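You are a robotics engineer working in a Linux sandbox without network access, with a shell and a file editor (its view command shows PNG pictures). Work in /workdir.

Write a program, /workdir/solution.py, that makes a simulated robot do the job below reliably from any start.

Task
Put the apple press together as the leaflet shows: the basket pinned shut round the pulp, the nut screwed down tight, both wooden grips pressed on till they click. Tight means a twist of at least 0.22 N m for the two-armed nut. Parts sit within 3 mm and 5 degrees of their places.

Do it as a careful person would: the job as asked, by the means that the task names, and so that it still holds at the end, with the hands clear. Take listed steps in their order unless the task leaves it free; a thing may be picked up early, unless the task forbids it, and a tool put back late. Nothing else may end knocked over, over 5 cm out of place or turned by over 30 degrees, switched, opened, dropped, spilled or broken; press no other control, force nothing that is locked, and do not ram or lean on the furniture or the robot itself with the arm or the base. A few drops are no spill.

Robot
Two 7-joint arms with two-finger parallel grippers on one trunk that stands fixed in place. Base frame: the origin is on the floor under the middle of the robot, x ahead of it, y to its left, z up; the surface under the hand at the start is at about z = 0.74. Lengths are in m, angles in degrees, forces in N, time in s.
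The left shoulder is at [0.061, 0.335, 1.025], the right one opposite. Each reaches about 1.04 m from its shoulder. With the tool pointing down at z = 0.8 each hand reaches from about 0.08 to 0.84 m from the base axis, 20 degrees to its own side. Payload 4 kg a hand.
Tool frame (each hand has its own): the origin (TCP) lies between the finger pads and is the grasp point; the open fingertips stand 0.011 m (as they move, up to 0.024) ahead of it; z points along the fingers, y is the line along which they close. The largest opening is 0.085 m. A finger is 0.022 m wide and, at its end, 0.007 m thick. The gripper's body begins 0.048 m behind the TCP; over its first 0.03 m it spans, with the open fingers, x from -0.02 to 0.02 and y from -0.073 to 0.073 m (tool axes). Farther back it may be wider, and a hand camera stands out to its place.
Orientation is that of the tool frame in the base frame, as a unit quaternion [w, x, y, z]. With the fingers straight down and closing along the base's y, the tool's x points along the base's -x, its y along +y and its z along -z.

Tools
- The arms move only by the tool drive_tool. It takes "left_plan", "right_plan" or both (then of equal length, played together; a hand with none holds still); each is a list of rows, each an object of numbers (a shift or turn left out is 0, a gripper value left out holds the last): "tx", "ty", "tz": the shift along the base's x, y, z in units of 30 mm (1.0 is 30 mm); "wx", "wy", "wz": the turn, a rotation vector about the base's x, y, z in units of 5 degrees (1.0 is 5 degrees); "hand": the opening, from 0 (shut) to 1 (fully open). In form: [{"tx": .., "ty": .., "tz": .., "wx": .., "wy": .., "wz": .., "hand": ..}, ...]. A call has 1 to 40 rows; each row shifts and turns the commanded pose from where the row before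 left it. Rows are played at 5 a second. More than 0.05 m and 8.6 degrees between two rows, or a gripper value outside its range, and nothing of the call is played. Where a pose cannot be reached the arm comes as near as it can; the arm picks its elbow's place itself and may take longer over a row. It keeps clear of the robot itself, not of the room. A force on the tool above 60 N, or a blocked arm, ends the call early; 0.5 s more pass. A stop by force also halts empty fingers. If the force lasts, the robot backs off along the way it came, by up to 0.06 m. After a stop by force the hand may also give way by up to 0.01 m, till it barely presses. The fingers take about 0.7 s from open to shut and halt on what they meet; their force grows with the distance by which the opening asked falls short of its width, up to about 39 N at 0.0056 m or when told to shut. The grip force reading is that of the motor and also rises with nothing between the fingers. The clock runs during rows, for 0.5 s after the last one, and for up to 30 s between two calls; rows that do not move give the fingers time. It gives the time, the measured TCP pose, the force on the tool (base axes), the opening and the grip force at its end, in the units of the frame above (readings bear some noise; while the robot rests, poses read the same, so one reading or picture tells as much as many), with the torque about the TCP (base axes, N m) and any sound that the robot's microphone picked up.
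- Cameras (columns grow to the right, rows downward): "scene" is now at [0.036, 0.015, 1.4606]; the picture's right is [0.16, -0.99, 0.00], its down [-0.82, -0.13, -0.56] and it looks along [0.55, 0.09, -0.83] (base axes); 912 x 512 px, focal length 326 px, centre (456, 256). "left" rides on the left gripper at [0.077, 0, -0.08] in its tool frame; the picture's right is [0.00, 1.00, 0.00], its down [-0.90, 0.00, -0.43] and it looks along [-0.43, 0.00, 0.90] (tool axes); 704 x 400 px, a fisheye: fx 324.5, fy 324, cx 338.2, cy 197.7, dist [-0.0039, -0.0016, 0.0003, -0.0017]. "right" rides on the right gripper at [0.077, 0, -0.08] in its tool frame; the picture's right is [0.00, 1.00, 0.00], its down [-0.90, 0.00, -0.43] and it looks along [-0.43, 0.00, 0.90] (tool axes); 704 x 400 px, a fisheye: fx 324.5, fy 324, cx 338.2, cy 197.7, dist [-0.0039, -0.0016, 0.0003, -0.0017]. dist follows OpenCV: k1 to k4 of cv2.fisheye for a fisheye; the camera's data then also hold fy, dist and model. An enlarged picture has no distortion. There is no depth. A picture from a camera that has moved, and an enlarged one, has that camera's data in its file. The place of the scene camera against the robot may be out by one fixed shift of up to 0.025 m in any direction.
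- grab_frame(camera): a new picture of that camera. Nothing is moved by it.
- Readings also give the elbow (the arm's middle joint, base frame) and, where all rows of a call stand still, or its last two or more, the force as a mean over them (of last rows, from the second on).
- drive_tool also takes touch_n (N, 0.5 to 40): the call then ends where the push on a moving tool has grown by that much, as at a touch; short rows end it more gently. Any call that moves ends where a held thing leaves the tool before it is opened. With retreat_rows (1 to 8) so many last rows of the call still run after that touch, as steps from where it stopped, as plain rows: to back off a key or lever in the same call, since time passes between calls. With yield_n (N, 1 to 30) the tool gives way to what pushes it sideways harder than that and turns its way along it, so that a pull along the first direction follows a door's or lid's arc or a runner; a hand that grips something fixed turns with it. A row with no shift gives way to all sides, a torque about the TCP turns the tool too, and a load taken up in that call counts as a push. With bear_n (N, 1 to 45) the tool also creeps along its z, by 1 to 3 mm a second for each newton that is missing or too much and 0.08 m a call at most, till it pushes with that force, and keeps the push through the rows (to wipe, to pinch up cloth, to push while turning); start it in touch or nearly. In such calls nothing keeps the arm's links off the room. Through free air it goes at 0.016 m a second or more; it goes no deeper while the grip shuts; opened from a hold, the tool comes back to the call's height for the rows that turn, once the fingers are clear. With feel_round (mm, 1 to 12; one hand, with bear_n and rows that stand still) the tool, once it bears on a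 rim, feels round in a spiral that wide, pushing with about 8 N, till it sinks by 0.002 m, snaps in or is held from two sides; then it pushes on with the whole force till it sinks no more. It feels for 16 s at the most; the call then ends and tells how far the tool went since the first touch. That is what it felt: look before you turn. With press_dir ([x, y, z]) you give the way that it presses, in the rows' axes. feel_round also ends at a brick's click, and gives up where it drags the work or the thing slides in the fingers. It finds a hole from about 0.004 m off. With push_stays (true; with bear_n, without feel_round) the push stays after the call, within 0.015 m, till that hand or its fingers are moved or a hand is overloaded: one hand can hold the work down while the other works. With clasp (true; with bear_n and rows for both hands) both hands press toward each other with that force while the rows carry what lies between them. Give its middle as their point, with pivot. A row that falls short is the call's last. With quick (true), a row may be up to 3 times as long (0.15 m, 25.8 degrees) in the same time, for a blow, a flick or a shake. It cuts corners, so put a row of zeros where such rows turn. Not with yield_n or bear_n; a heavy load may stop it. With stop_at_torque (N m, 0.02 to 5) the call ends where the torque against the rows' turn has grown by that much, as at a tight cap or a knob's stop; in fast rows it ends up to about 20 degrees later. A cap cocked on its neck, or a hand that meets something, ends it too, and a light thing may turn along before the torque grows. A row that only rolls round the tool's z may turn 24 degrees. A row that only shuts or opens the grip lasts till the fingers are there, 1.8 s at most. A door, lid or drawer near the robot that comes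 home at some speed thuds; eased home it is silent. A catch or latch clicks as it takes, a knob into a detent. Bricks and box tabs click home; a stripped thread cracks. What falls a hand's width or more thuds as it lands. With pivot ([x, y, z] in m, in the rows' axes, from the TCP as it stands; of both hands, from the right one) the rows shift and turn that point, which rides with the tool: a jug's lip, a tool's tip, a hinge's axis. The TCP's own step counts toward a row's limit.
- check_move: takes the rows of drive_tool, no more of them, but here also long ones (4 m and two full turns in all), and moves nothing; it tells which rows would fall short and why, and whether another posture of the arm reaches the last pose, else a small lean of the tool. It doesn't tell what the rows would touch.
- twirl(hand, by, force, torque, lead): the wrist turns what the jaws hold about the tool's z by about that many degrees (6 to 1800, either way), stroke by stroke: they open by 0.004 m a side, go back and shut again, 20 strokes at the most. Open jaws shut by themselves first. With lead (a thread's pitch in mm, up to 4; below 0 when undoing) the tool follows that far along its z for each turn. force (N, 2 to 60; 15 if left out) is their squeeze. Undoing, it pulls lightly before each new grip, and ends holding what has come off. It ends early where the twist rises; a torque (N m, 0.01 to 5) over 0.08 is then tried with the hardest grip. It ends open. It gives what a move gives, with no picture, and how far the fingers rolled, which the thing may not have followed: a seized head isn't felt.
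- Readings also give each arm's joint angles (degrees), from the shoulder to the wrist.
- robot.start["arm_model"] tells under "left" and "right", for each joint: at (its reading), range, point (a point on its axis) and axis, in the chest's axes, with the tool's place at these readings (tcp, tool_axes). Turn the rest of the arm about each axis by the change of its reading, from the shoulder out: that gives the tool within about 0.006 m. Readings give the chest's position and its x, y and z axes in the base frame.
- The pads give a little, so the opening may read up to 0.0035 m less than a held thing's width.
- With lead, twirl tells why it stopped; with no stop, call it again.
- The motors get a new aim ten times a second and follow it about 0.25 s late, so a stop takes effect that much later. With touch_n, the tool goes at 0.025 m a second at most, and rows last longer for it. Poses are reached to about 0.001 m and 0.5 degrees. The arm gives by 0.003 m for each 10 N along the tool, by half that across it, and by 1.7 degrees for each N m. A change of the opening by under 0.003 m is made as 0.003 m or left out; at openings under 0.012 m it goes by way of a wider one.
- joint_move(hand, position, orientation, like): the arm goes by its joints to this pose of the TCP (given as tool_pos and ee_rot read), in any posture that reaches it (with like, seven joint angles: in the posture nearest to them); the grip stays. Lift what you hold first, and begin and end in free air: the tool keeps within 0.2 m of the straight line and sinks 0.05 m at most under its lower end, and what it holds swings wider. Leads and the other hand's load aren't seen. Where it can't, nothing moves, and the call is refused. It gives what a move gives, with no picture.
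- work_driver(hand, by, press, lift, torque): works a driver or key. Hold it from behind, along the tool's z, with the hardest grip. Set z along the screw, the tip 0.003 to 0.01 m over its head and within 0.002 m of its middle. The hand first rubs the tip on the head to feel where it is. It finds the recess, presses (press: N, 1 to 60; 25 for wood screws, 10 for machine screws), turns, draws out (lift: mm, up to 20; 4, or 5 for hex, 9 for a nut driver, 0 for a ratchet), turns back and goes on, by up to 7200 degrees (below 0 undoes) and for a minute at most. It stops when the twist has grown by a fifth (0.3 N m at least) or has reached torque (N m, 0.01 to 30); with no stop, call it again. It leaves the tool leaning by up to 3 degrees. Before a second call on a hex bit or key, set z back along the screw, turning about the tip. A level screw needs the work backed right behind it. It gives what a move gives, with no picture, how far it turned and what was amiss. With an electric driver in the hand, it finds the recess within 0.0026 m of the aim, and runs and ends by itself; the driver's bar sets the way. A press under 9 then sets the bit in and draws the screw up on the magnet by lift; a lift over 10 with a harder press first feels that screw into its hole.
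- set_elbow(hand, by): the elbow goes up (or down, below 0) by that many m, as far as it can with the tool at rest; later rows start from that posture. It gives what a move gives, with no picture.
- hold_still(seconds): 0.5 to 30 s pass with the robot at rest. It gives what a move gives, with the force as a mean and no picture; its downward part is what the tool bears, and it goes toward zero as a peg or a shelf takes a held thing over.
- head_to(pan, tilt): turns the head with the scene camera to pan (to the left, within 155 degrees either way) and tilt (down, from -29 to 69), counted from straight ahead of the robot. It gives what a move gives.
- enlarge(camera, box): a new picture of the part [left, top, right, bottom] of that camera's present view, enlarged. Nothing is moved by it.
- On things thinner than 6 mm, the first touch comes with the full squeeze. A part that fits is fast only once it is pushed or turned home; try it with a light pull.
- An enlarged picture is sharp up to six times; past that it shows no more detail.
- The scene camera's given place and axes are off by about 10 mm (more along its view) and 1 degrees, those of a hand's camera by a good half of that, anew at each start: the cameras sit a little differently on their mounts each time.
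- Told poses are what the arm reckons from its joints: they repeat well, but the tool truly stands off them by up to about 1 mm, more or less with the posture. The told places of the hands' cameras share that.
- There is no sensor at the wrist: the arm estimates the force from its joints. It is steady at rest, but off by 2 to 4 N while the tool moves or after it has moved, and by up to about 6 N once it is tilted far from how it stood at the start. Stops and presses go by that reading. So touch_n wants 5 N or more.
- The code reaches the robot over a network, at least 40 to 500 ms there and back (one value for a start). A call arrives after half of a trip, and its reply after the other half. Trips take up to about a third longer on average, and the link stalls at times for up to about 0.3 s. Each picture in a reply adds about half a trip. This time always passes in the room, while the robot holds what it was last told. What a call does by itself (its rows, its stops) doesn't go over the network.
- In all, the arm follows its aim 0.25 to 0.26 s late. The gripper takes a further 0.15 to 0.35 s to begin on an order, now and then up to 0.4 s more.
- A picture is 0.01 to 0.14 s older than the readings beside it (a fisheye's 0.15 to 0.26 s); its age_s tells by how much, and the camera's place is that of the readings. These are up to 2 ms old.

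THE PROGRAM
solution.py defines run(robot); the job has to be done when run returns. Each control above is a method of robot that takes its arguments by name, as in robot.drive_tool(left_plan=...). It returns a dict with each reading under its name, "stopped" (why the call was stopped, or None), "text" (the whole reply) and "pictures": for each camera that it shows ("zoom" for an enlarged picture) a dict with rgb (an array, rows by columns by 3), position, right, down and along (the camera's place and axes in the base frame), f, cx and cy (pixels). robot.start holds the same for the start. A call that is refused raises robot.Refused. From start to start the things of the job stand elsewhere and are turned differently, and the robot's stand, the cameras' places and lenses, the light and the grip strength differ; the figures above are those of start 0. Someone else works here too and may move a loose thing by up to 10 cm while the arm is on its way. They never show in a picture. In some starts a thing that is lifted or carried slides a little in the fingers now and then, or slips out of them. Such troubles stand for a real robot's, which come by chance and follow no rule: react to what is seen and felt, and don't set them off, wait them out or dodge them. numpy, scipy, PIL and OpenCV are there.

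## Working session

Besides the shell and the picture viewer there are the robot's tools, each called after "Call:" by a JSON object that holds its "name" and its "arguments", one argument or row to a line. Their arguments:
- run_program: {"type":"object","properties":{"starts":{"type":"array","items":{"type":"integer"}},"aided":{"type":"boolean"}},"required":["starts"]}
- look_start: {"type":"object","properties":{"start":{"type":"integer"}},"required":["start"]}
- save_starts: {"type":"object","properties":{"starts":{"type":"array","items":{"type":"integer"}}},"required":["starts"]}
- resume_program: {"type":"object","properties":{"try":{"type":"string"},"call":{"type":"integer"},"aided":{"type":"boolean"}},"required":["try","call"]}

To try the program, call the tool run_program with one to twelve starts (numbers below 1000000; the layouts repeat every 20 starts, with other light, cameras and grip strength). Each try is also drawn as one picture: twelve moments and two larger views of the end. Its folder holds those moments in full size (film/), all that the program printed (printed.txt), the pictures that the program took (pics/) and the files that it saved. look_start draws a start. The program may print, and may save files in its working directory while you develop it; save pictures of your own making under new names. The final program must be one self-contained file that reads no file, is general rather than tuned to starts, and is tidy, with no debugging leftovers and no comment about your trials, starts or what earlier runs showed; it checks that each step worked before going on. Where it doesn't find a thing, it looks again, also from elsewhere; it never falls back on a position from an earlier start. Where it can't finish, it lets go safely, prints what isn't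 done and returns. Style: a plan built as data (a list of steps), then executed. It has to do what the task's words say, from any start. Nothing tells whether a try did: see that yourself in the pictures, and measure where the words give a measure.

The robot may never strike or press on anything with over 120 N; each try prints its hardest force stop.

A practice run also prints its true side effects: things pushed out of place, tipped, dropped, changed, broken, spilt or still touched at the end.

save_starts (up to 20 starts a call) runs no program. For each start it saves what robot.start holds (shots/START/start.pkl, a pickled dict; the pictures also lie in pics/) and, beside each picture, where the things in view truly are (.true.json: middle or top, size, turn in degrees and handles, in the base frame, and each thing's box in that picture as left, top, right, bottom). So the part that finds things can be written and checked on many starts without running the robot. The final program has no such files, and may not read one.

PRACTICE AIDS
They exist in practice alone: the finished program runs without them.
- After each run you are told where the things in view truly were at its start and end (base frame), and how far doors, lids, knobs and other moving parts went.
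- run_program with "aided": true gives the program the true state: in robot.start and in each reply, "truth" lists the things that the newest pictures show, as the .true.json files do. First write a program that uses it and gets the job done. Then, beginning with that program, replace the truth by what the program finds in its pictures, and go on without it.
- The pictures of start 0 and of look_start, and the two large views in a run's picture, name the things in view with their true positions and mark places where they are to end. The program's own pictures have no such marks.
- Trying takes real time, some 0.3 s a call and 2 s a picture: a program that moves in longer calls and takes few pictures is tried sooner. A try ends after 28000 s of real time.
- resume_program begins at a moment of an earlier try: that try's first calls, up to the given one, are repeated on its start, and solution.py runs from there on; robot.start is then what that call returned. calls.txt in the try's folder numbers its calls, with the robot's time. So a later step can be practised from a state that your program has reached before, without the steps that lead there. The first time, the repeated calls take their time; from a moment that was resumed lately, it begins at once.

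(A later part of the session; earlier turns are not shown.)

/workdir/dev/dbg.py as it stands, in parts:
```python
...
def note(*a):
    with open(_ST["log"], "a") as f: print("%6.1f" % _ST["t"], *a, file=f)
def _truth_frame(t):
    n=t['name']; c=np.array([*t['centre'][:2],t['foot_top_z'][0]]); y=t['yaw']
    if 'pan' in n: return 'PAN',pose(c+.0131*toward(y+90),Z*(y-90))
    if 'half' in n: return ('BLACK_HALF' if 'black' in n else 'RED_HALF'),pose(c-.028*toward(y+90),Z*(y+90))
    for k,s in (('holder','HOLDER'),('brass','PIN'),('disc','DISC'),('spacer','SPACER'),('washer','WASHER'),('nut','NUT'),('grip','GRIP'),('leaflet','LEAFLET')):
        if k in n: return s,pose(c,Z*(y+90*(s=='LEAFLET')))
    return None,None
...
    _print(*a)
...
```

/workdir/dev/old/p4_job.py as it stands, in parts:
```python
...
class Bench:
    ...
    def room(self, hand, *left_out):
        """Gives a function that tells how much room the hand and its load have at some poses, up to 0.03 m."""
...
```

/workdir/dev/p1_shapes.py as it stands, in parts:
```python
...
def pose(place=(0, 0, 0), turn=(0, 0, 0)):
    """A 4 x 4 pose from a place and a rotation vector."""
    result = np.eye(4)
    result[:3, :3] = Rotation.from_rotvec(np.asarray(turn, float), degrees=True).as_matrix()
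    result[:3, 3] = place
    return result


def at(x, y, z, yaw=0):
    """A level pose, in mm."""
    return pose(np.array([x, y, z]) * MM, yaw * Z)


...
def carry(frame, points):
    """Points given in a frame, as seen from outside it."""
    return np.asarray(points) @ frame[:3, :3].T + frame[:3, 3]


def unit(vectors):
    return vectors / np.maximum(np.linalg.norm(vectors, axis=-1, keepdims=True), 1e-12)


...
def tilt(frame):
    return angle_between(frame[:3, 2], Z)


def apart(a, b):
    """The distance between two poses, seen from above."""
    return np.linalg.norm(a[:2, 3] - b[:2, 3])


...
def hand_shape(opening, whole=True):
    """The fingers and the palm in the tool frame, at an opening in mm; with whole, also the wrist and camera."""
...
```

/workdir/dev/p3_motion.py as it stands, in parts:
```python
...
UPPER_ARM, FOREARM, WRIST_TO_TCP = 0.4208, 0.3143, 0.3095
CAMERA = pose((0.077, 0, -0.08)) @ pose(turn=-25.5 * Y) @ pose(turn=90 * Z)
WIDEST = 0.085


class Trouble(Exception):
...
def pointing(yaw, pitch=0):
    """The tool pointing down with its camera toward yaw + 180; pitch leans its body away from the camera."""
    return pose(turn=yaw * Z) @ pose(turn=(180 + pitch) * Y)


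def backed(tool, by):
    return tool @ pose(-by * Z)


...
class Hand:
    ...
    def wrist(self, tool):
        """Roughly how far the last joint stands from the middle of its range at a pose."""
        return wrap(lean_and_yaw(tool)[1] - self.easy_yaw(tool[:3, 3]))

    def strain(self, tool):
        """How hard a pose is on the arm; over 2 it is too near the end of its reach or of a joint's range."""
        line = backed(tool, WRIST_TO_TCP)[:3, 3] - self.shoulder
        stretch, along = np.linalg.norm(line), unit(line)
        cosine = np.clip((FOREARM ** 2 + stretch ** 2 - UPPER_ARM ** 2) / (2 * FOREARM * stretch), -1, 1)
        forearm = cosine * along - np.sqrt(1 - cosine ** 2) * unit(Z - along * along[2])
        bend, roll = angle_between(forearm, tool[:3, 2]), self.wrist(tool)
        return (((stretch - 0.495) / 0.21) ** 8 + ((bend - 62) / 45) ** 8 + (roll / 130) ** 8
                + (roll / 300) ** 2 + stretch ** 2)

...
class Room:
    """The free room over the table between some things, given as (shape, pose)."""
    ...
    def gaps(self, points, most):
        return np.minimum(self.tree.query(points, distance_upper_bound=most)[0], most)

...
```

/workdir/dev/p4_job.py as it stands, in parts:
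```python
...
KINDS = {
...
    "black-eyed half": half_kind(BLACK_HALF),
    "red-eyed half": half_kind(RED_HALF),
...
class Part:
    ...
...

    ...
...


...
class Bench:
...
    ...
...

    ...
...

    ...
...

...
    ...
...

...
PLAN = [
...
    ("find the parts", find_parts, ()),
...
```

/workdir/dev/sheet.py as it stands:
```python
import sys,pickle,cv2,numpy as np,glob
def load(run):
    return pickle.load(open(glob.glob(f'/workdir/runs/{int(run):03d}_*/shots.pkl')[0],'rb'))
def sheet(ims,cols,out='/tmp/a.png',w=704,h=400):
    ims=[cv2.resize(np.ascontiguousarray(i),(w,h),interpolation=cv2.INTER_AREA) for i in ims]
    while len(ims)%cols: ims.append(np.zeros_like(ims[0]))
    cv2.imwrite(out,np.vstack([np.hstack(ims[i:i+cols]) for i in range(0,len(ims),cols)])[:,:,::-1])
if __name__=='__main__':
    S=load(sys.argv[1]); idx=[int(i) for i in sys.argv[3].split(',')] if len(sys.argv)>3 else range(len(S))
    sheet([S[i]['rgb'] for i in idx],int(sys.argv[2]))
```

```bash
    height = TABLE + lift * MM - carry(frame, shape.corners)[:, 2].min()
    return [pose(height * Z, yaw * Z) @ frame for yaw in yaws]


@dataclass
class Grasp:
    """The tool's pose in a part's frame, the part's width between the fingers, and how little it is liked."""
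    tool: np.ndarray
    width: float
    cost: float


def pinches(width, *styles, yaws=ROUND, place=np.eye(4), cost=0):
    """Grasps of a width (mm) about the z axis of place.

    A style is (pitch, how far the fingertips reach past that axis, their height), in degrees and mm.
    """
    return [Grasp(backed(place @ at(0, 0, 0, yaw) @ at(-past * np.sign(pitch), 0, height) @ pointing(0, pitch),
                         fingertip(width * MM)), width * MM, cost + (pitch / 100) ** 2)
            for pitch, past, height in styles for yaw in yaws]


def both_ways(*styles):
    return [(side * pitch, past, height) for pitch, past, height in styles for side in (1, -1)]


@dataclass
class Kind:
    """What parts of one sort have in common.

    margin: half the width of its slimmest telling feature, in mm. proof: the quality of fit that tells it from
    other things. rests: its upright poses on the table; falls: lists of those it may take after a fall.
    grasps serve to put it on the press, aids only to set it straight. turns: yaws that serve as well on the press.
    """
    shape: Shape
    margin: float
    proof: float
    rests: list
    falls: list = ()
    grasps: list = ()
    aids: list = ()
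    turns: list = (0,)


def half_kind(shape):
    staves = [at(0, 0, 0, angle) @ at(60.2, 0, 0) for angle in (0, -40, 40, -60, 60, -80, 80)]
    return Kind(shape, 4, 0.65, resting(shape, yaws=range(0, 360, 6)),
                [resting(shape, side * 90 * Y, range(0, 360, 6)) for side in (1, -1)],
                pinches(9, (25, 4, 68), yaws=(-90, 90), place=staves[0]),
                [grasp for stave in staves
                 for grasp in pinches(9, (0, 0, 68), *both_ways((45, 4, 70)), yaws=(-90, 90), place=stave, cost=1)])


def ring_kind(shape, margin, width, tips):
    return Kind(shape, margin, 0.72, resting(shape, yaws=[0]), [resting(shape, 90 * Y)],
                pinches(width, (0, 0, tips)), pinches(width, *both_ways((25, 4, 6), (45, 8, 9))), ROUND)


HOLDER_KIND = Kind(HOLDER, 4, 0.75, resting(HOLDER, yaws=range(0, 90, 10)))
PIN_KIND = Kind(PIN, 2.5, 0.72, [], [resting(PIN, 90 * Y)],
                pinches(15, (0, 0, 35)) + pinches(15, *both_ways((30, -3, 40.5), (45, -1.3, 38.2), (60, 1, 36.5)), cost=1),
                pinches(15, *both_ways((90, 6.5, 43))), ROUND)
SPACER_KIND = ring_kind(SPACER, 3, 50, 1.5)
GRIP_KIND = Kind(GRIP, 3, 0.62, resting(GRIP, yaws=[0]), [resting(GRIP, 90 * Y), resting(GRIP, 180 * Y, [0])],
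                 pinches(24, (0, 0, 12), (25, 3, 16))
                 + pinches(24, *both_ways((30, 0.5, 25.5), (45, 2.2, 23.2), (60, 4.5, 21.5)), cost=1),
                 pinches(24, *both_ways((90, 10.5, 28), (135, 2.2, 38.8))), ROUND)
KINDS = {
    "pan": Kind(PAN, 6, 0.5, resting(PAN, yaws=[0], lift=24)),
    "leaflet": Kind(LEAFLET, 10, 0.4, resting(LEAFLET, yaws=range(-40, 41, 4))),
    "black-eyed half": half_kind(BLACK_HALF),
    "red-eyed half": half_kind(RED_HALF),
    "disc": Kind(DISC, 5, 0.7, resting(DISC, yaws=[0]), [], pinches(40, (25, 3, 19)),
                 pinches(40, (0, 0, 19), *both_ways((40, 5, 22))), ROUND),
    "first holder": HOLDER_KIND, "second holder": HOLDER_KIND,
    "first pin": PIN_KIND, "second pin": PIN_KIND,
    "nut": Kind(NUT, 3, 0.58, resting(NUT, yaws=range(0, 180, 6)), [resting(NUT, 90 * X, range(0, 360, 6))],
                pinches(31, (0, 0, 4), yaws=(0, 180)),
                pinches(31, *both_ways((25, 4, 7)), yaws=(0, 180))
                + [grasp for end in (-53, 53)
                   for grasp in pinches(8, *both_ways((45, 0, 28)), yaws=(-90, 90), place=at(end, 0, 0), cost=1)], ROUND),
    "first spacer": SPACER_KIND, "second spacer": SPACER_KIND,
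    "washer": ring_kind(WASHER, 2.5, 38, 1),
    "first grip": GRIP_KIND, "second grip": GRIP_KIND,
}
LOOKALIKES = {BLACK_HALF: RED_HALF, RED_HALF: BLACK_HALF}


@dataclass(eq=False)
class Part:
    """frame is where it was last seen, known tells whether that still holds, fitted whether it is on the press."""
    name: str
    kind: Kind
    frame: np.ndarray = None
    known: bool = False
    fitted: bool = False

    @property
    def shape(self):
        return self.kind.shape

    @property
    def middle(self):
        return carry(self.frame, self.shape.middle)


@dataclass
class Seat:
    """Where a part belongs, in the frame of a base part, and how much higher it may come to rest."""
    base: str
    place: np.ndarray
    slack: float = 4 * MM


# ---------------------------------------------------------------------------------------- bench

OVERLOOKS = np.array([(0.5, 0.1), (0.5, 0.4), (0.48, -0.18), (0.66, 0.1), (0.35, 0.25), (0.35, -0.05),
                      (0.62, -0.32), (0.62, 0.5), (0.36, 0.52), (0.38, -0.38)])
PARKED = {"left": pose((0.36, 0.5, 1.1)) @ pointing(200), "right": pose((0.36, -0.42, 1.1)) @ pointing(165)}
NUDGES = [(0, 0), (0, 0), (1.2, 0), (-1.2, 0), (0, 1.2), (0, -1.2), (1.8, 1.8), (-1.8, -1.8), (1.8, -1.8), (-1.8, 1.8)]
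TAKING, LEAVING = 0.02, 0.012  # how much wider than a part the fingers open


def leeway(frame):
    """How far a fit may shift (mm) and turn a part from a pose at which it rests."""
    return (10, 10, 0.3, 0, 0, 10) if tilt(frame) < 1 and frame[2, 3] < TABLE + 5 * MM else (6, 6, 1.5, 4, 4, 10)


def best_fit(fits):
    return max(fits, key=lambda fit: fit.quality)


class Bench:
    """The robot's two hands, of which one works at a time, and what it knows of the things on the table."""

    def __init__(self, robot):
        readings = dict(robot.start)
        self.hands = {side: Hand(robot, side, readings) for side in SHOULDERS}
        self.hand = None
        self.parts = {name: Part(name, kind) for name, kind in KINDS.items()}
        self.pan = self.parts["pan"]
        self.setbacks = 0
        self.chance = np.random.default_rng(0)

    def scenery(self, left_out=None):
        return [(part.shape, part.frame) for part in self.parts.values() if part.known and part is not left_out]

    def whim(self):
        """A small random cost that makes a choice come out differently after a setback."""
        return min(self.setbacks, 3) * 0.3 * self.chance.random()

    # Moving about

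    def travel(self, goal, hovering=False):
        """Goes to a pose through free air, or with hovering to the lowest free pose over it.

        A load stays low over the table and rises only just before the press.
        """
        hand = self.hand
        room, body, start = Room(self.scenery(hand.load)), hand.body, hand.tool
        margin, step = (0.018, 0.02) if hand.load else (0.03, 0.035)
        goal = room.clear(goal, body, margin) if hovering else goal
        low, high = sorted((start[2, 3], goal[2, 3]))
        poses = hand.path(start, goal, step)
        floors = [low if hand.load and apart(tool, self.pan.frame) > 0.17 else high for tool in poses]
        heights = np.array([start[2, 3], *(room.clear(levelled(tool, floor), body, margin)[2, 3]
                                           for tool, floor in zip(poses, floors)), goal[2, 3]])
        heights = np.minimum(np.maximum.accumulate(heights), np.maximum.accumulate(heights[::-1])[::-1])
        hand.move(*(levelled(tool, heights[i:i + 3].max()) for i, tool in enumerate(poses)), goal, step=step)

    def park(self):
        if self.hand:
            self.travel(PARKED[self.hand.side])

    def use(self, hand):
        """Gives the work to a hand, with the other one out of its way."""
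        if hand is not self.hand:
            self.hand = next(other for other in self.hands.values() if other is not hand)
            self.park()
            self.hand = hand
        return hand

    def nearer_hand(self, point):
        return self.hands["left" if point[1] > 0.05 else "right"]

    def overlook(self, spot):
        """A wide picture of the table from over a spot."""
        hand = self.use(self.nearer_hand(spot))
        self.travel(camera_over(spot, 1.18, hand.easy_yaw(spot), 14))
        return hand.look(np.append(spot, TABLE), 0.3)

    # Finding things

    def look_at(self, part, frame):
        return self.hand.look(carry(frame, part.shape.middle), 1.2 * part.shape.radius + 0.012)

    def fit(self, view, part, start, spread, **options):
        return refine([view], part.shape, start, spread, blockers=self.scenery(part), **options)

    def is_taken(self, part, frame):
        """Whether a part at this pose would lie in or under another thing that is known."""
        points = carry(frame, part.shape.cloud)
        for shape, place in self.scenery(part):
            other = carry(place, shape.cloud)
            tree = cKDTree(other[other[:, 2] > points[:, 2].min() + 4 * MM, :2])
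            if np.mean(tree.query(points[:, :2])[0] < 5 * MM) > 0.4:
                return True
        return False

    def accept(self, view, part, fit):
        """Takes a fit for the part's pose if the picture shows enough of it, and nothing else explains it."""
        def outline(shape):
            return contrast(view, shape, fit.frame, grid(), 0.7 * part.kind.margin * MM)[0]

        in_view, in_all = (len(visible_edges(view, part.shape, fit.frame, 300, blockers).points)
                           for blockers in ([view.fingers, *self.scenery(part)], ()))
        least = outline(LOOKALIKES[part.shape]) if part.shape in LOOKALIKES else 0.15
        part.known = fit.quality > part.kind.proof and in_view > 0.4 * in_all and outline(part.shape) > least
        part.frame = fit.frame if part.known else part.frame
        return part.known

    def recognise(self, part, frame, postures):
        """Looks closely whether the part is at about this pose, or there in another posture."""
        view, margin = self.look_at(part, frame), part.kind.margin * MM
        there = pose(carry(frame, part.shape.middle) * (1, 1, 0))
        starts = [search(view, part.shape, [there @ rest for rest in rests], grid(0.012, margin / 2), margin)[0][1]
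                  for rests in postures]
        return self.accept(view, part, best_fit(self.fit(view, part, start, leeway(start)) for start in (frame, *starts)))

    def spot(self, view, part, around, fallen):
        """Searches a wide picture round a point of the table, and looks closely at the likeliest places."""
        if part.shape is PIN:
            for shape, holder in self.scenery():
                free = all(apart(frame, holder) > 0.01 for other, frame in self.scenery() if other is PIN)
                if shape is HOLDER and free and view.shows(holder[:3, 3]) and self.recognise(part, holder @ at(0, 0, 4), []):
                    return
        postures = [rests for rests in (part.kind.rests, *part.kind.falls * fallen) if rests]
        frames = [pose((*around, 0)) @ rest for rests in postures for rest in rests]
        margin = part.kind.margin * MM
        found = search(view, part.shape, frames, grid(0.2, 1.3 * margin), margin)
        for frame in [frame for score, frame in found[:8] if score > 0.22 and not self.is_taken(part, frame)][:4]:
            if self.recognise(part, frame, postures):
                return

    def find(self, parts, spots, fallen=False):
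        """Looks down on one spot of the table after another until all these parts are known."""
        for spot in spots:
            if all(part.known for part in parts):
                return
            view = self.overlook(spot)
            for part in parts:
                if not part.known:
                    self.spot(view, part, spot, fallen)

    def find_again(self, part):
        """Searches for a part that has moved or fallen, in widening circles from where it was."""
        last = self.pan.middle[:2] if part.frame is None else np.clip(part.middle[:2], (0.32, -0.42), (0.68, 0.55))
        spots = [last, *sorted(OVERLOOKS, key=lambda spot: np.linalg.norm(spot - last))]
        holders = [other for other in self.parts.values()
                   if other.shape is HOLDER and other.known and np.linalg.norm(other.middle[:2] - last) < 0.02]
        for holder in holders:
            holder.known = False
        self.find([*holders, part], spots[:2], fallen=True)
        self.find([part], spots[2:], fallen=True)
        if not part.known:
            raise Trouble(f"the {part.name} is nowhere to be seen")

    def move_pan(self, frame):
        change = frame @ inverse(self.pan.frame)
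        for part in self.parts.values():
            if part.fitted or part is self.pan:
                part.frame = change @ part.frame

    def see_press(self):
        """Looks at the press from where the hand is, and brings its pose up to date."""
        pan, last = self.pan, self.pan.frame
        for _ in range(2):
            view = self.hand.look(carry(pan.frame, 0.08 * Z), 0.13)
            fit = self.fit(view, pan, pan.frame, (4, 4, 0, 0, 0, 2))
            if fit.quality > pan.kind.proof:
                self.move_pan(fit.frame)
                return view
            self.move_pan(locate_pan([self.hand.look(last[:3, 3], 0.25)], last, 0.12))
        self.move_pan(last)
        raise Trouble("the pan isn't where it was")

    def view_press(self):
        """Brings the camera over the press, turning the hand no more than is needed, and looks."""
        hand = self.hand
        yaw = lean_and_yaw(hand.tool)[1]
        tools = {turn: camera_over(self.pan.frame[:3, 3], 1.11, yaw + turn, 20) for turn in range(-180, 180, 15)}
        self.travel(tools[min(tools, key=lambda turn: hand.strain(tools[turn]) + abs(turn) / 200 + self.whim())])
        return self.see_press()

    def see_upright(self, view, part, frame, lifts=(0,)):
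        """Fits a part that stands on the press at about this pose, however it is turned, or so much higher."""
        turned = [frame @ at(0, 0, 0, yaw) for yaw in part.kind.turns]
        starts = [search(view, part.shape, turned, grid(), part.kind.margin * MM)[0][1]]
        starts += [raised(frame, lift * MM) for lift in lifts]
        return best_fit(self.fit(view, part, start, (3, 3, 2, 2, 2, 8)) for start in starts)

    def seat_pose(self, seat):
        return self.parts[seat.base].frame @ seat.place

    def sits(self, part, seat):
        """Looks whether a part sits on its seat; if it does, it counts as a part of the press from then on."""
        view, place = self.view_press(), self.seat_pose(seat)
        yaw = bearing((inverse(place) @ part.frame)[:3, 0]) if len(part.kind.turns) > 1 else 0
        place = place @ at(0, 0, 0, yaw)
        fit = self.see_upright(view, part, place, lifts=(0, 8, 16))
        part.known = fit.quality > 0.55
        if not part.known:
            return False
        error = inverse(place) @ fit.frame
        part.fitted = apart(place, fit.frame) < 4 * MM and error[2, 3] < seat.slack + 2 * MM and tilt(error) < 5
        part.frame = fit.frame
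        return part.fitted

    # Handling things

    def cost(self, hand, room, frame, grasp, wider):
        """How hard it is to have a hand at a grasp of a part at this pose; infinite where it can't be done."""
        tool = frame @ grasp.tool
        strain = hand.strain(raised(tool, 0.05))
        return strain + room.crowding(tool, grasp.width, grasp.width + wider) if strain < 2 else np.inf

    def plan(self, part, grasps, goals):
        """The best hand and grasp to take a part to one of some goals, given as (pose, cost); None if there is none."""
        room, best, least = Room(self.scenery(part)), None, np.inf
        for hand in self.hands.values():
            for grasp in grasps:
                slant = abs((part.frame @ grasp.tool)[2, 1])
                cost = grasp.cost + 5 * slant + self.whim() + self.cost(hand, room, part.frame, grasp, TAKING)
                if cost < least:
                    cost += min(extra + self.cost(hand, room, goal, grasp, LEAVING) for goal, extra in goals)
                    best, least = ((hand, grasp), cost) if cost < least else (best, least)
        return best

    def best_goal(self, goals):
        """Of some goals for the load, given as (pose, cost), the one that suits the hand best."""
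        hand = self.hand
        room, grasp = Room(self.scenery(hand.load)), Grasp(inverse(hand.hold), round(hand.opening, 3), 0)
        return min(goals, key=lambda goal: (goal[1] + self.cost(hand, room, goal[0], grasp, LEAVING),
                                            hand.strain(goal[0] @ grasp.tool) - 5 * (goal[0] @ grasp.tool)[2, 3]))[0]

    def seat_goals(self, part, seat):
        return [(self.seat_pose(seat) @ at(0, 0, 0, yaw), 0) for yaw in part.kind.turns]

    def table_goals(self, part):
        """Poses for a part on a free spot of the table; it is best upright, or else with its top toward the robot."""
        others = cKDTree(np.concatenate([carry(frame, shape.cloud)[:, :2] for shape, frame in self.scenery(part)]))
        spots = np.array([(x, y) for x in np.arange(0.38, 0.6, 0.02) for y in np.arange(-0.3, 0.5, 0.02)])
        merits = np.minimum(others.query(spots)[0] - part.shape.radius, 0.07)
        spot = spots[np.argmax(merits - 0.1 * np.linalg.norm(spots - part.middle[:2], axis=1))]
        rests = [rest @ at(0, 0, 0, yaw) for rest in part.kind.rests or [at(0, 0, TABLE / MM)] for yaw in part.kind.turns]
        return [(pose((*spot, 0)) @ rest, angle_between(rest[:3, 2], 2 * Z - X) / 20)
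                for rest in rests + sum(part.kind.falls, [])]

    def fetch(self, part, seat):
        """Takes a part up in a way that serves at its seat. One that lies badly for this is first set straight."""
        for _ in range(3):
            if not part.known:
                self.find_again(part)
            if choice := self.plan(part, part.kind.grasps, self.seat_goals(part, seat)):
                return self.pick(part, *choice)
            choice = self.plan(part, [*part.kind.grasps, *part.kind.aids], self.table_goals(part))
            if not choice:
                break
            self.pick(part, *choice)
            self.set_down()
        part.known = False
        raise Trouble(f"the fingers can't get at the {part.name}")

    def pick(self, part, hand, grasp):
        self.use(hand).spread(grasp.width + TAKING)
        expected = part.frame
        self.travel(backed(expected @ grasp.tool, 0.07))
        view = self.look_at(part, expected)
        if not self.accept(view, part, self.fit(view, part, expected, leeway(expected))):
            raise Trouble(f"the {part.name} isn't where it was")
        goal = part.frame @ grasp.tool
        hand.move(backed(goal, 0.05))
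        if hand.feel(goal, 5 * MM) < 3 * MM:
            hand.spread(0)
            if abs(hand.opening - grasp.width) < 4 * MM:
                hand.load, hand.hold = part, inverse(hand.tool) @ part.frame
                if self.see_load():
                    return hand.move(raised(hand.tool, 0.015), step=0.005)
            hand.spread(grasp.width + TAKING)
        part.known = False
        hand.move(backed(hand.tool, 0.07))
        raise Trouble(f"the fingers missed the {part.name}")

    def see_load(self):
        """Measures how the part lies in the fingers, where it may have slid. Tells whether it was seen there."""
        hand, part = self.hand, self.hand.load
        view = hand.look(part.middle, 1.15 * part.shape.radius + 0.005)
        fit = self.fit(view, part, part.frame, (1.5, 0.5, 3, 1, 2, 1.5), axes=hand.tool, reach=3 * MM)
        if fit.quality < 0.8:
            slid = [self.fit(view, part, raised(part.frame, drop * MM), (3, 1, 3, 2, 6, 2), axes=hand.tool)
                    for drop in (4, 0, -4, -8, -12)]
            fit = best_fit([fit, *(other for other in slid if other.quality > fit.quality + 0.05)])
        if fit.quality > 0.5:
            part.frame, hand.hold = fit.frame, inverse(hand.tool) @ fit.frame
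        return fit.quality > 0.5

    def see_work(self, base):
        """Measures the load and the part that it goes on from one viewpoint, so that the camera's errors cancel."""
        view = self.see_press()
        if base is not self.pan:
            fit = self.fit(view, base, base.frame, (2, 2, 1, 0, 0, 2))
            base.frame = fit.frame if fit.quality > 0.5 else base.frame
        if not self.see_load():
            raise Trouble(f"the {self.hand.load.name} has shifted in the fingers")

    def lower(self, seat):
        """Brings the load over its seat and feels it down; where it lands high, it is tried again a little aside."""
        hand, part, base = self.hand, self.hand.load, self.parts[seat.base]
        place = inverse(base.frame) @ self.best_goal(self.seat_goals(part, seat))
        self.travel(base.frame @ place @ inverse(hand.hold), hovering=True)
        for count, (x, y) in enumerate(NUDGES):
            self.see_work(base)
            goal = base.frame @ at(x, y, 0) @ place @ inverse(hand.hold)
            hand.move(levelled(goal, hand.tool[2, 3]))
            hand.feel(raised(goal, -4 * MM), force=min(6 + count, 10))
            self.see_load()
            error = inverse(base.frame @ place) @ part.frame
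            if error[2, 3] < seat.slack and np.linalg.norm(error[:2, 3]) < 4 * MM:
                return
            hand.move(raised(hand.tool, 8 * MM))
        raise Trouble(f"the {part.name} doesn't go down onto its seat")

    def let_go(self):
        self.hand.spread(self.hand.opening + LEAVING)
        self.hand.move(backed(self.hand.tool, 0.04))

    def set_down(self):
        """Puts the load, if there is one, on a free spot of the table."""
        hand = self.hand
        if hand and (part := hand.load):
            goal = self.best_goal(self.table_goals(part)) @ inverse(hand.hold)
            self.travel(goal, hovering=True)
            hand.feel(raised(goal, -4 * MM))
            self.let_go()
            part.known = False


# ---------------------------------------------------------------------------------------- steps

def find_pan(bench):
    pan = bench.pan
    for spot in OVERLOOKS:
        view = bench.overlook(spot)
        score, frame = search(view, PAN, [pose((*spot, TABLE))], grid(0.2, 8 * MM), 6 * MM)[0]
        if score > 0.4:
            pan.frame, pan.known = locate_pan([view], frame, 0.015), True
            return
    raise Trouble("the pan is nowhere to be seen")


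def calibrate(bench, side):
    """Learns how a hand's camera sits on its mount, from views of the pan from several sides."""
    if bench.setbacks:
        find_pan(bench)
    hand, pan, views = bench.use(bench.hands[side]), bench.pan, []
    for turn, pitch, aside in ((-100, 0, 0.06), (-40, 25, 0), (40, 25, 0), (100, 0, 0.06)):
        yaw = hand.easy_yaw(pan.frame[:3, 3]) + turn + 30 * bench.whim()
        bench.travel(camera_over(pan.frame[:3, 3] - aside * toward(yaw), 1.07, yaw, pitch))
        views.append(hand.look(carry(pan.frame, 0.08 * Z), 0.14))
    start = locate_pan(views, pan.frame, 0.03)
    fit = best_fit(refine(views, PAN, start, (10, 10, 0.3, 0, 0, 3), reach=reach * MM, mount_spread=(6, 6, 12, 1, 1, 1))
                   for reach in (6, 12))
    if fit.quality < 0.62:
        raise Trouble(f"the pictures of the {side} camera don't agree on the pan")
    pan.frame, hand.mount = levelled(fit.frame, TABLE), hand.mount @ fit.change


def find_parts(bench):
    """Finds what stands on the table. A part that is missed here is searched for again when its turn comes."""
    bench.find([bench.parts["leaflet"]], np.roll(OVERLOOKS, -3, 0)[:4])
    bench.find([part for part in bench.parts.values() if part.name != "leaflet"], np.roll(OVERLOOKS, -1, 0))


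def set_on(bench, name, seat):
    """Puts a part on its seat. One that was lost right over it may have dropped into place."""
    part = bench.parts[name]
    lost_there = not part.known and part.frame is not None and apart(part.frame, bench.seat_pose(seat)) < 0.03
    if lost_there and bench.sits(part, seat):
        return
    bench.fetch(part, seat)
    bench.lower(seat)
    bench.let_go()
    part.known = False
    if not bench.sits(part, seat):
        raise Trouble(f"the {name} doesn't sit on its seat")


def is_tight(hand):
    """Creeps on against the nut's arms and tells whether the steady torque rises well over the least that is tight."""
    hand.roll(3)
    free, firm = hand.twist(), 0
    for _ in range(20):
        hand.roll(-1.5)
        firm = firm + 1 if hand.twist() - free > 0.27 else 0
        if firm == 3:
            return True
    return False


def screw_down(bench, height):
    """Pushes the nut round by its arms, half a turn at a stroke, with the open fingers on both sides of its hub."""
    nut, play, opening = bench.parts["nut"], 48, 0.042
    stirs = pinches(opening / MM, (0, 0, 5), yaws=(0, 180))
    hand = bench.use(min(bench.hands.values(), key=lambda hand: min(hand.strain(nut.frame @ stir.tool) for stir in stirs)))
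    hand.spread(opening)
    view, tight = bench.view_press(), False
    for _ in range(24):
        fit = bench.see_upright(view, nut, nut.frame)
        if fit.quality < 0.5:
            raise Trouble("the nut can't be made out")
        place = inverse(bench.pan.frame) @ fit.frame
        nut.frame = bench.pan.frame @ at(0, 0, max(place[2, 3] / MM, height), bearing(place[:3, 0]))
        if tight:
            if place[2, 3] / MM > height + 5:
                raise Trouble("the nut jams before it is down")
            nut.frame = bench.pan.frame @ at(0, 0, height, bearing(place[:3, 0]))
            return
        start = max((nut.frame @ stir.tool for stir in stirs), key=lambda tool: wrap(hand.wrist(tool) + 50))
        hand.move(levelled(start, hand.tool[2, 3]), raised(start, 0.02))
        if hand.feel(start, 4 * MM) > 3 * MM:
            hand.move(raised(start, 0.04))
            raise Trouble("the fingers don't get in beside the nut's arms")
        if not hand.roll(-np.clip(hand.wrist(start) + 110, play + 10, play + 180), stop_at_torque=0.24):
            tight = is_tight(hand)
        turned = lean_and_yaw(hand.tool)[1] - lean_and_yaw(start)[1] + play
        nut.frame = nut.frame @ at(0, 0, -1, turned)
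        hand.roll(8)
        hand.move(raised(hand.tool, 0.03))
        view = bench.view_press() if tight else bench.see_press()
    raise Trouble("the nut doesn't get tight")


def press_home(bench, name, seat):
    """Presses on a grip with the shut fingertips until it snaps onto its stud."""
    grip, room = bench.parts[name], Room(bench.scenery(bench.parts[name]))
    options = [(hand, push) for hand in bench.hands.values() for push in pinches(0, (0, 0, 42))]
    hand, push = min(options, key=lambda option: bench.cost(option[0], room, bench.seat_pose(seat), option[1], 0))
    bench.use(hand).spread(0)
    if not bench.sits(grip, seat):
        raise Trouble(f"the {name} isn't on its stud")
    goal, snaps = bench.seat_pose(seat) @ push.tool, hand.snaps
    bench.travel(raised(goal, seat.slack + 0.008))
    for force in (18, 24, 30):
        hand.feel(raised(goal, -0.012), 1.5 * MM, force)
        hand.move(raised(hand.tool, 0.015))
        if hand.snaps > snaps:
            return
    raise Trouble(f"the {name} doesn't click")


STUDS = [Seat("nut", at(end, 0, 20), slack=12 * MM) for end in (53, -53)]
PLAN = [
    ("find the pan", find_pan, ()),
    ("calibrate the right camera", calibrate, ("right",)),
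    ("calibrate the left camera", calibrate, ("left",)),
    ("find the parts", find_parts, ()),
    ("set the black-eyed half at the back", set_on, ("black-eyed half", Seat("pan", at(-1, 0, 30, 180)))),
    ("set the red-eyed half at the spout", set_on, ("red-eyed half", Seat("pan", at(1, 0, 30)))),
    ("pin one side of the basket", set_on, ("first pin", Seat("pan", at(0.5, 80, 71)))),
    ("pin the other side of the basket", set_on, ("second pin", Seat("pan", at(0.5, -80, 71)))),
    ("lay the disc on the pulp", set_on, ("disc", Seat("pan", at(0, 0, 90)))),
    ("put on the first spacer", set_on, ("first spacer", Seat("pan", at(0, 0, 122)))),
    ("put on the second spacer", set_on, ("second spacer", Seat("pan", at(0, 0, 137)))),
    ("put on the washer", set_on, ("washer", Seat("pan", at(0, 0, 152)))),
    ("set the nut on the thread", set_on, ("nut", Seat("pan", at(0, 0, 172)))),
    ("screw the nut down tight", screw_down, (160,)),
    ("set the first grip on its stud", set_on, ("first grip", STUDS[0])),
    ("press the first grip home", press_home, ("first grip", STUDS[0])),
    ("set the second grip on its stud", set_on, ("second grip", STUDS[1])),
    ("press the second grip home", press_home, ("second grip", STUDS[1])),
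]


def attempt(bench, action, *arguments):
    """Tries an action a few times, each time with empty hands. Tells whether it succeeded."""
    for bench.setbacks in range(6):
        try:
            bench.set_down()
            action(bench, *arguments)
            return True
        except Trouble as trouble:
            print(f"Setback: {trouble}.")
    return False


def run(robot):
    bench, steps = Bench(robot), list(PLAN)
    while steps and attempt(bench, steps[0][1], *steps[0][2]):
        steps.pop(0)
    attempt(bench, Bench.park)
    print("Not done: " + "; ".join(title for title, _, _ in steps) + "." if steps else "The press is put together.")
E
python - <<'E'
s=open('/workdir/dev/dbg.py').read()
s=s.replace('''_run = run
''','''_print = print
def print(*a):
    _print(*a)
    if _ST.get("live"): note("SAY", *a)
def _wrap(cls, name, show):
    f = getattr(cls, name)
    def g(s, *a, **k):
        t0 = _tm.process_time(); r = f(s, *a, **k); note("  >", name, *show(s, a, k, r), "cpu %.1f" % (_tm.process_time() - t0)); return r
    setattr(cls, name, g)
def _acc(s, a, k, r):
    view, part, fit = a
    n = [len(visible_edges(view, part.shape, fit.frame, 300, b).points) for b in ([view.fingers, *s.scenery(part)], ())]
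    return part.name, r, "q %.2f" % fit.quality, "score %.2f" % contrast(view, part.shape, fit.frame, grid(), .7 * part.kind.margin * MM)[0], "share %.2f" % (n[0] / max(n[1], 1)), "tilt %.0f" % tilt(fit.frame)
_wrap(Bench, "accept", _acc)
_wrap(Bench, "sits", lambda s, a, k, r: (a[0].name, r, (inverse(s.seat_pose(a[1])) @ a[0].frame)[:3, 3] * 1000, "tilt %.1f" % tilt(a[0].frame)))
_wrap(Bench, "see_load", lambda s, a, k, r: (r, inverse(s.hand.hold)[:3, 3] * 1000))
_wrap(Bench, "plan", lambda s, a, k, r: (a[0].name, r and (r[0].side, "pitch %.0f" % (180 - tilt(r[1].tool)), "wrist %.0f" % r[0].wrist(a[0].frame @ r[1].tool), "strain %.2f" % r[0].strain(a[0].frame @ r[1].tool))))
_wrap(Hand, "twist", lambda s, a, k, r: (r,))
_attempt = attempt
def attempt(bench, action, *a):
    def f(bench, *a):
        note("STEP", action.__name__, a[:1], bench.setbacks); return action(bench, *a)
    return _attempt(bench, f, *a)
_run = run
''').replace('''    try: _run(_Spy(robot))''','''    _ST["live"] = True
    try: _run(_Spy(robot))''').replace('print(_tb.format_exc())','_print(_tb.format_exc())')
open('/workdir/dev/dbg.py','w').write(s)
E
time sh build.sh
```

```text
ok [[ 0.   -0.9  -0.43  0.08]
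 [ 1.    0.    0.    0.  ]
 [ 0.   -0.43  0.9  -0.08]
 [ 0.    0.    0.    1.  ]]
real	0m1.111s
user	0m1.101s
sys	0m0.100s
```

```bash
cd /workdir/dev; cat > off.py <<'E'
from rp import *
from rp import _truth_frame,_ST
import json,types
def bench_at(s):
    st=pickle.load(open(f'/workdir/shots/{s}/start.pkl','rb'))
    b=Bench(types.SimpleNamespace(start=st))
    T={}
    for f in glob.glob(f'/workdir/shots/{s}/**/*.true.json',recursive=True):
        j=json.load(open(f)); j=j if isinstance(j,list) else j.get('things',j)
        for t in j: T[(t['name'],tuple(t['centre']))]=t
    for t in T.values():
        n,F=_truth_frame(t)
        if n:
            p=next((p for p in b.parts.values() if p.shape is globals()[n] and not p.known),None)
            if p: p.frame,p.known=F,True
    return b
SETS=[(a[0],a[1]) for t,f,a in PLAN if f is set_on]
def seat_it(b,name,seat,yaw=0):
    p=b.parts[name]; p.frame=b.seat_pose(seat); p.known=p.fitted=True
    if name=='nut': p.frame=b.pan.frame@at(0,0,160,yaw)
E
cat > t10.py <<'E'
from off import *
print(len(hand_shape(30).cloud))
for s in range(0,20):
    b=bench_at(s); out=[]
    for name,seat in SETS:
        p=b.parts[name]
        if p.known:
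            t0=time.time(); c=b.plan(p,p.kind.grasps,b.seat_goals(p,seat))
            if not c: out.append(name[-6:]+':NONE')
            else:
                h,g=c; room=Room(b.scenery(p)); c1=b.cost(h,room,p.frame,g,TAKING); c2=min(b.cost(h,room,G,g,LEAVING) for G,_ in b.seat_goals(p,seat))
                out.append('%s%.0f %.1f/%.1f'%(h.side[0],180-tilt(g.tool),c1,c2))
        else: out.append('?')
        seat_it(b,name,seat,s*37)
    print(s,' | '.join(out))
E
time python t10.py
```

```text
3001Traceback (most recent call last):
  File "/workdir/dev/t10.py", line 8, in <module>
    t0=time.time(); c=b.plan(p,p.kind.grasps,b.seat_goals(p,seat))
                      ~~~~~~^^^^^^^^^^^^^^^^^^^^^^^^^^^^^^^^^^^^^^
  File "<string>", line 1321, in g
  File "<string>", line 1268, in note
TypeError: print() got an unexpected keyword argument 'file'

real	0m1.090s
user	0m1.221s
sys	0m0.056s
```

```bash
cd /workdir/dev; sed -i 's/as f: print("%6.1f"/as f: __import__("builtins").print("%6.1f"/; s/^_print = print/_print = __import__("builtins").print/' dbg.py; wc -l p?_*.py; time python t10.py
```

```text
  240 p1_shapes.py
  220 p2_vision.py
  189 p3_motion.py
  611 p4_job.py
 1260 total
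3001
0 l25 0.3/0.7 | r25 0.4/0.6 | l0 0.2/0.5 | l0 0.3/0.5 | l25 0.4/0.3 | l0 0.3/0.3 | l0 0.4/0.3 | l0 0.4/0.3 | l0 0.3/0.3 | r25 0.2/0.3 | r25 0.3/0.4
1 l25 0.7/0.6 | r25 0.5/0.5 | l0 0.2/0.4 | l0 0.2/0.4 | l25 0.4/0.3 | l0 0.3/0.3 | r0 0.2/0.4 | r0 0.2/0.4 | l0 0.3/0.3 | r25 0.3/0.2 | r25 0.2/0.3
2 l25 0.4/0.5 | r25 0.5/0.6 | l0 0.2/0.4 | l0 0.4/0.3 | l25 0.3/0.3 | l0 0.3/0.3 | r0 0.2/0.4 | r0 0.3/0.4 | l0 0.3/0.3 | r25 0.3/0.2 | r25 0.3/0.3
3 l25 0.4/0.8 | r25 0.3/0.6 | l0 0.2/0.5 | l0 0.4/0.5 | l25 0.4/0.3 | l0 0.4/0.4 | l0 0.3/0.4 | r0 0.2/1.3 | l0 0.3/0.4 | r25 0.2/0.3 | l25 0.3/0.2
4 l25 0.5/0.8 | l25 0.3/0.7 | l0 0.3/0.5 | l0 0.2/0.5 | l25 0.4/0.3 | l0 0.2/0.3 | l0 0.5/0.3 | r0 0.2/0.9 | l0 0.4/0.4 | r25 0.2/0.3 | r25 0.2/0.3
5 l25 0.6/0.6 | r25 0.4/0.6 | l0 0.2/0.5 | l0 0.3/0.4 | r25 0.3/0.4 | l0 0.3/0.3 | l0 0.4/0.3 | r0 0.2/0.7 | l0 0.2/0.4 | r25 0.3/0.4 | r25 0.2/0.3
6 l25 0.5/0.6 | r25 0.3/0.5 | l0 0.2/0.4 | l0 0.2/0.4 | r25 0.3/0.3 | l0 0.4/0.3 | r0 0.2/0.4 | r0 0.2/0.4 | l0 0.4/0.3 | r25 0.3/0.3 | r25 0.2/0.2
7 l25 0.5/0.7 | r25 0.5/0.6 | l0 0.2/0.5 | l0 0.3/0.5 | r25 0.3/0.4 | l0 0.3/0.3 | l0 0.4/0.3 | r0 0.2/0.8 | l0 0.3/0.3 | r25 0.2/0.4 | r25 0.3/0.3
8 l25 0.5/0.6 | r25 0.4/0.5 | l0 0.2/0.4 | l0 0.3/0.4 | l25 0.3/0.3 | l0 0.3/0.3 | l0 0.4/0.3 | l0 0.6/0.3 | l0 0.3/0.3 | r25 0.2/0.3 | r25 0.3/0.3
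9 l25 0.4/0.6 | r25 0.5/0.6 | l0 0.2/0.5 | l0 0.4/0.4 | r25 0.3/0.4 | l0 0.3/0.3 | r0 0.2/0.5 | l0 0.4/0.3 | l0 0.2/0.3 | r25 0.3/0.3 | r25 0.2/0.3
10 l25 0.3/0.5 | r25 0.4/0.5 | l0 0.2/0.4 | l0 0.3/0.3 | r25 0.3/0.3 | r0 0.2/0.4 | r0 0.2/0.4 | r0 0.2/0.4 | r0 0.2/0.4 | r25 0.3/0.2 | r25 0.2/0.3
11 l25 0.7/0.5 | l25 0.4/0.5 | l0 0.2/0.4 | l0 0.4/0.3 | l25 0.4/0.3 | l0 0.3/0.3 | l0 0.4/0.3 | r0 0.2/0.5 | l0 0.3/0.3 | r25 0.3/0.2 | r25 0.3/0.3
12 l25 0.4/0.6 | r25 0.4/0.5 | l0 0.3/0.4 | l0 0.5/0.4 | l25 0.3/0.3 | l0 0.3/0.3 | l0 0.4/0.3 | r0 0.2/0.5 | l0 0.3/0.3 | r25 0.2/0.2 | r25 0.2/0.3
13 l25 0.8/0.7 | l25 0.4/0.6 | l0 0.2/0.5 | l0 0.4/0.5 | r25 0.3/0.4 | l0 0.2/0.4 | l0 0.3/0.4 | l0 0.5/0.4 | l0 0.3/0.4 | r25 0.3/0.3 | r25 0.3/0.3
14 l25 0.4/0.7 | l25 0.4/0.6 | l0 0.2/0.5 | l0 0.2/0.4 | r25 0.3/0.4 | l0 0.3/0.3 | r0 0.2/0.5 | r0 0.2/0.5 | l0 0.3/0.3 | r25 0.2/0.3 | r25 0.3/0.3
15 l25 0.4/0.8 | r25 0.4/0.6 | l0 0.2/0.5 | l0 0.2/0.4 | r25 0.3/0.4 | l0 0.3/0.3 | r0 0.2/0.5 | l0 0.3/0.3 | l0 0.2/0.3 | r25 0.2/0.3 | r25 0.3/0.3
16 l25 0.5/0.7 | r25 0.4/0.6 | l0 0.2/0.5 | l0 0.4/0.4 | l25 0.4/0.3 | l0 0.3/0.3 | l0 0.6/0.3 | l0 0.4/0.3 | l0 0.2/0.3 | r25 0.3/0.4 | r25 0.3/0.3
17 l25 0.4/0.7 | l25 0.3/0.6 | l0 0.2/0.5 | l0 0.3/0.4 | l25 0.3/0.3 | l0 0.3/0.3 | l0 0.4/0.3 | l0 0.5/0.3 | l0 0.2/0.3 | l25 0.4/0.2 | r25 0.2/0.3
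18 l25 0.5/0.6 | l25 0.3/0.5 | l0 0.2/0.5 | l0 0.4/0.3 | r25 0.3/0.4 | l0 0.3/0.3 | l0 0.4/0.3 | r0 0.2/0.7 | l0 0.3/0.3 | r25 0.3/0.3 | r25 0.2/0.3
19 l25 0.5/0.6 | l25 0.4/0.5 | l0 0.2/0.5 | l0 0.4/0.4 | l25 0.3/0.3 | l0 0.3/0.3 | r0 0.2/0.5 | r0 0.2/0.5 | l0 0.3/0.3 | r25 0.3/0.3 | r25 0.2/0.3
real	0m45.662s
user	0m45.672s
sys	0m0.106s
```

```bash
cd /workdir/dev; python - <<'E'
s=open('p3_motion.py').read()
s=s.replace('''WIDEST = 0.085
''','''WIDEST = 0.085
MIDLINE = 0.08  # each hand keeps to its own side of this y where it can
''')
s=s.replace('''        line = backed(tool, WRIST_TO_TCP)[:3, 3] - self.shoulder
        stretch, along = np.linalg.norm(line), unit(line)
''','''        wrist = backed(tool, WRIST_TO_TCP)[:3, 3]
        stretch, along = np.linalg.norm(wrist - self.shoulder), unit(wrist - self.shoulder)
        across = max((MIDLINE - wrist[1]) * np.sign(self.shoulder[1]), 0)
''').replace('''                + (roll / 300) ** 2 + stretch ** 2)''','''                + (roll / 300) ** 2 + (across / 0.22) ** 2)''')
open('p3_motion.py','w').write(s)
s=open('p4_job.py').read()
s=s.replace("cost + (pitch / 100) ** 2","cost + abs(pitch) / 100").replace("point[1] > 0.05","point[1] > MIDLINE")
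s=s.replace('pose((0.36, 0.5, 1.1)) @ pointing(200), "right": pose((0.36, -0.42, 1.1)) @ pointing(165)','pose((0.33, 0.6, 1.1)) @ pointing(210), "right": pose((0.33, -0.48, 1.1)) @ pointing(160)')
open('p4_job.py','w').write(s)
E
cat > t11.py <<'E'
from off import *
import sys
rng=np.random.default_rng(0)
for target in sys.argv[1:]:
  for fi in range(len(KINDS[target].falls)):
    out=[]
    for s in range(0,20,1):
        b=bench_at(s)
        for name,seat in SETS:
            if name==target: break
            seat_it(b,name,seat,s*37)
        p=b.parts[name]; room=Room(b.scenery(p))
        while True:
            k=rng.random(); xy=p.middle[:2]*k+b.pan.frame[:2,3]*(1-k)+rng.normal(0,.04,2)
            F=pose((*xy,0),rng.uniform(0,360)*Z)@p.kind.falls[fi][0]
            if room.gaps(carry(F,p.shape.cloud),.02).min()>.003 and apart(pose((*xy,0)),b.pan.frame)>.1: break
        p.frame=F; t0=time.time(); r=''
        for _ in range(3):
            c=b.plan(p,p.kind.grasps,b.seat_goals(p,seat))
            if c: r+='D%s%.0f'%(c[0].side[0],180-tilt(c[1].tool)); break
            G=b.table_goals(p); c=b.plan(p,[*p.kind.grasps,*p.kind.aids],G)
            if not c: r+='NONE'; break
            h,g=c; room=Room(b.scenery(p)); p.frame=min(G,key=lambda x:x[1]+b.cost(h,room,x[0],g,LEAVING))[0]; r+='a%.0f>%.0f,'%(180-tilt(g.tool),tilt(p.frame))
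        out.append('%s(r%.0f %.0fs)'%(r,apart(pose((*xy,0)),b.pan.frame)*1000,time.time()-t0))
    print(target,fi,' '.join(out))
E
(timeout 550 python t11.py "second pin" "first grip" > /tmp/o1.txt 2>&1 &); timeout 550 python t11.py nut "red-eyed half" "first spacer" washer; sleep 5; cat /tmp/o1.txt
```

```text
nut 0 a45>0,Dl0(r190 2s) a45>0,Dr0(r154 2s) a45>0,Dr0(r169 1s) a45>0,Dl0(r317 2s) a45>0,Dl0(r251 1s) a45>0,Dr0(r180 1s) a45>0,Dr0(r208 1s) NONE(r111 0s) a45>0,Dr0(r303 2s) a45>0,Dr0(r163 2s) NONE(r219 0s) a45>0,Dr0(r157 2s) a45>0,Dr0(r146 2s) NONE(r258 0s) NONE(r261 0s) a45>0,Dr0(r253 1s) a45>0,Dl0(r181 1s) a45>0,Dl0(r175 2s) a45>0,Dr0(r186 2s) a45>0,Dr0(r181 1s)
red-eyed half 0 a45>0,Dr25(r240 0s) a45>0,Dr25(r221 1s) a45>0,Dr25(r164 0s) a45>0,Dr25(r255 1s) a45>0,Dl25(r227 1s) a45>0,Dl25(r306 0s) a45>0,Dl25(r214 1s) a45>0,Dr25(r225 0s) a45>0,Dl25(r180 1s) NONE(r184 0s) a45>0,Dl25(r192 1s) a45>0,Dl25(r150 1s) a45>0,Dl25(r189 1s) a45>0,Dl25(r223 0s) a45>0,Dl25(r241 0s) a45>0,Dl25(r266 1s) a45>0,Dl25(r293 1s) a45>0,Dl25(r166 0s) a45>0,a0>0,a0>0,(r170 7s) a45>0,Dl25(r213 0s)
red-eyed half 1 a45>0,Dl25(r227 0s) a45>0,a25>0,Dl25(r212 3s) a45>0,a0>0,a0>0,(r179 6s) a45>0,Dr25(r249 1s) a45>0,Dl25(r247 0s) NONE(r173 0s) a45>0,Dl25(r275 1s) a45>0,Dl25(r197 0s) a45>0,a0>0,a0>0,(r169 6s) a45>0,Dl25(r182 1s) a45>0,Dr25(r240 0s) NONE(r139 0s) a45>0,a0>0,a0>0,(r188 6s) a45>0,Dr25(r165 1s) a45>0,Dr25(r195 0s) a45>0,Dl25(r274 1s) a45>0,a0>0,Dr25(r195 2s) a45>0,a0>0,a0>0,(r150 5s) a45>0,a0>0,Dr25(r161 3s) NONE(r171 0s)
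first spacer 0 NONE(r133 0s) NONE(r128 0s) a45>0,Dr0(r180 0s) a45>0,Dr0(r151 0s) a45>0,Dl0(r168 0s) NONE(r146 0s) a45>0,Dr0(r134 0s) a25>0,Dr0(r105 1s) NONE(r217 0s) a45>0,Dr0(r219 1s) NONE(r123 0s) a25>0,Dr0(r140 0s) a45>0,Dl0(r121 0s) a45>0,Dl0(r177 0s) a45>0,Dr0(r162 0s) a45>0,Dr0(r170 0s) a25>0,Dl0(r165 1s) NONE(r170 0s) a45>0,Dr0(r213 1s) a25>0,Dr0(r167 1s)
washer 0 a45>0,Dr0(r317 0s) a25>0,Dr0(r286 0s) a45>0,Dr0(r193 0s) a45>0,Dl0(r163 0s) NONE(r240 0s) NONE(r189 0s) NONE(r118 0s) NONE(r131 0s) NONE(r112 0s) NONE(r368 0s) a45>0,Dr0(r263 0s) a45>0,Dr0(r174 0s) NONE(r280 0s) a45>0,Dl0(r200 0s) a45>0,Dr0(r203 0s) NONE(r183 0s) a45>0,Dr0(r284 0s) a45>0,Dl0(r233 0s) a25>0,Dr0(r171 0s) a45>0,Dr0(r309 0s)
second pin 0 Dl60(r287 0s) Dl60(r400 0s) a90>90,Dl60(r161 0s) Dl60(r189 0s) Dl45(r376 0s) Dl60(r229 0s) Dl60(r260 0s) Dl30(r240 0s) Dl30(r294 0s) Dl60(r226 0s) Dl60(r358 0s) Dl60(r164 0s) Dr30(r231 0s) Dl60(r188 0s) Dr60(r192 0s) Dl60(r232 0s) a90>90,Dr30(r197 0s) Dl45(r304 0s) a90>90,Dl45(r345 0s) a90>90,Dl30(r413 0s)
first grip 0 Dr45(r383 0s) Dr30(r305 0s) Dr30(r176 0s) a90>90,a90>90,Dr45(r210 1s) Dr60(r223 0s) Dr60(r255 0s) Dl30(r349 0s) a90>90,a90>90,a90>90,(r402 1s) Dl45(r265 0s) a90>90,a90>90,Dr30(r154 1s) Dr45(r238 0s) a90>90,Dr60(r364 0s) a90>90,Dr45(r150 1s) Dr60(r229 0s) Dr45(r313 0s) Dl30(r309 0s) a90>90,Dr45(r325 1s) Dr60(r242 0s) a90>90,Dl30(r371 1s) a90>90,Dr45(r191 1s)
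first grip 1 NONE(r350 0s) NONE(r240 0s) NONE(r225 0s) NONE(r201 0s) NONE(r131 0s) NONE(r257 0s) NONE(r182 0s) NONE(r287 0s) NONE(r344 0s) NONE(r330 0s) NONE(r180 0s) NONE(r330 0s) NONE(r253 0s) NONE(r140 0s) NONE(r168 0s) NONE(r150 0s) NONE(r189 0s) NONE(r298 0s) NONE(r269 0s) NONE(r203 0s)
```

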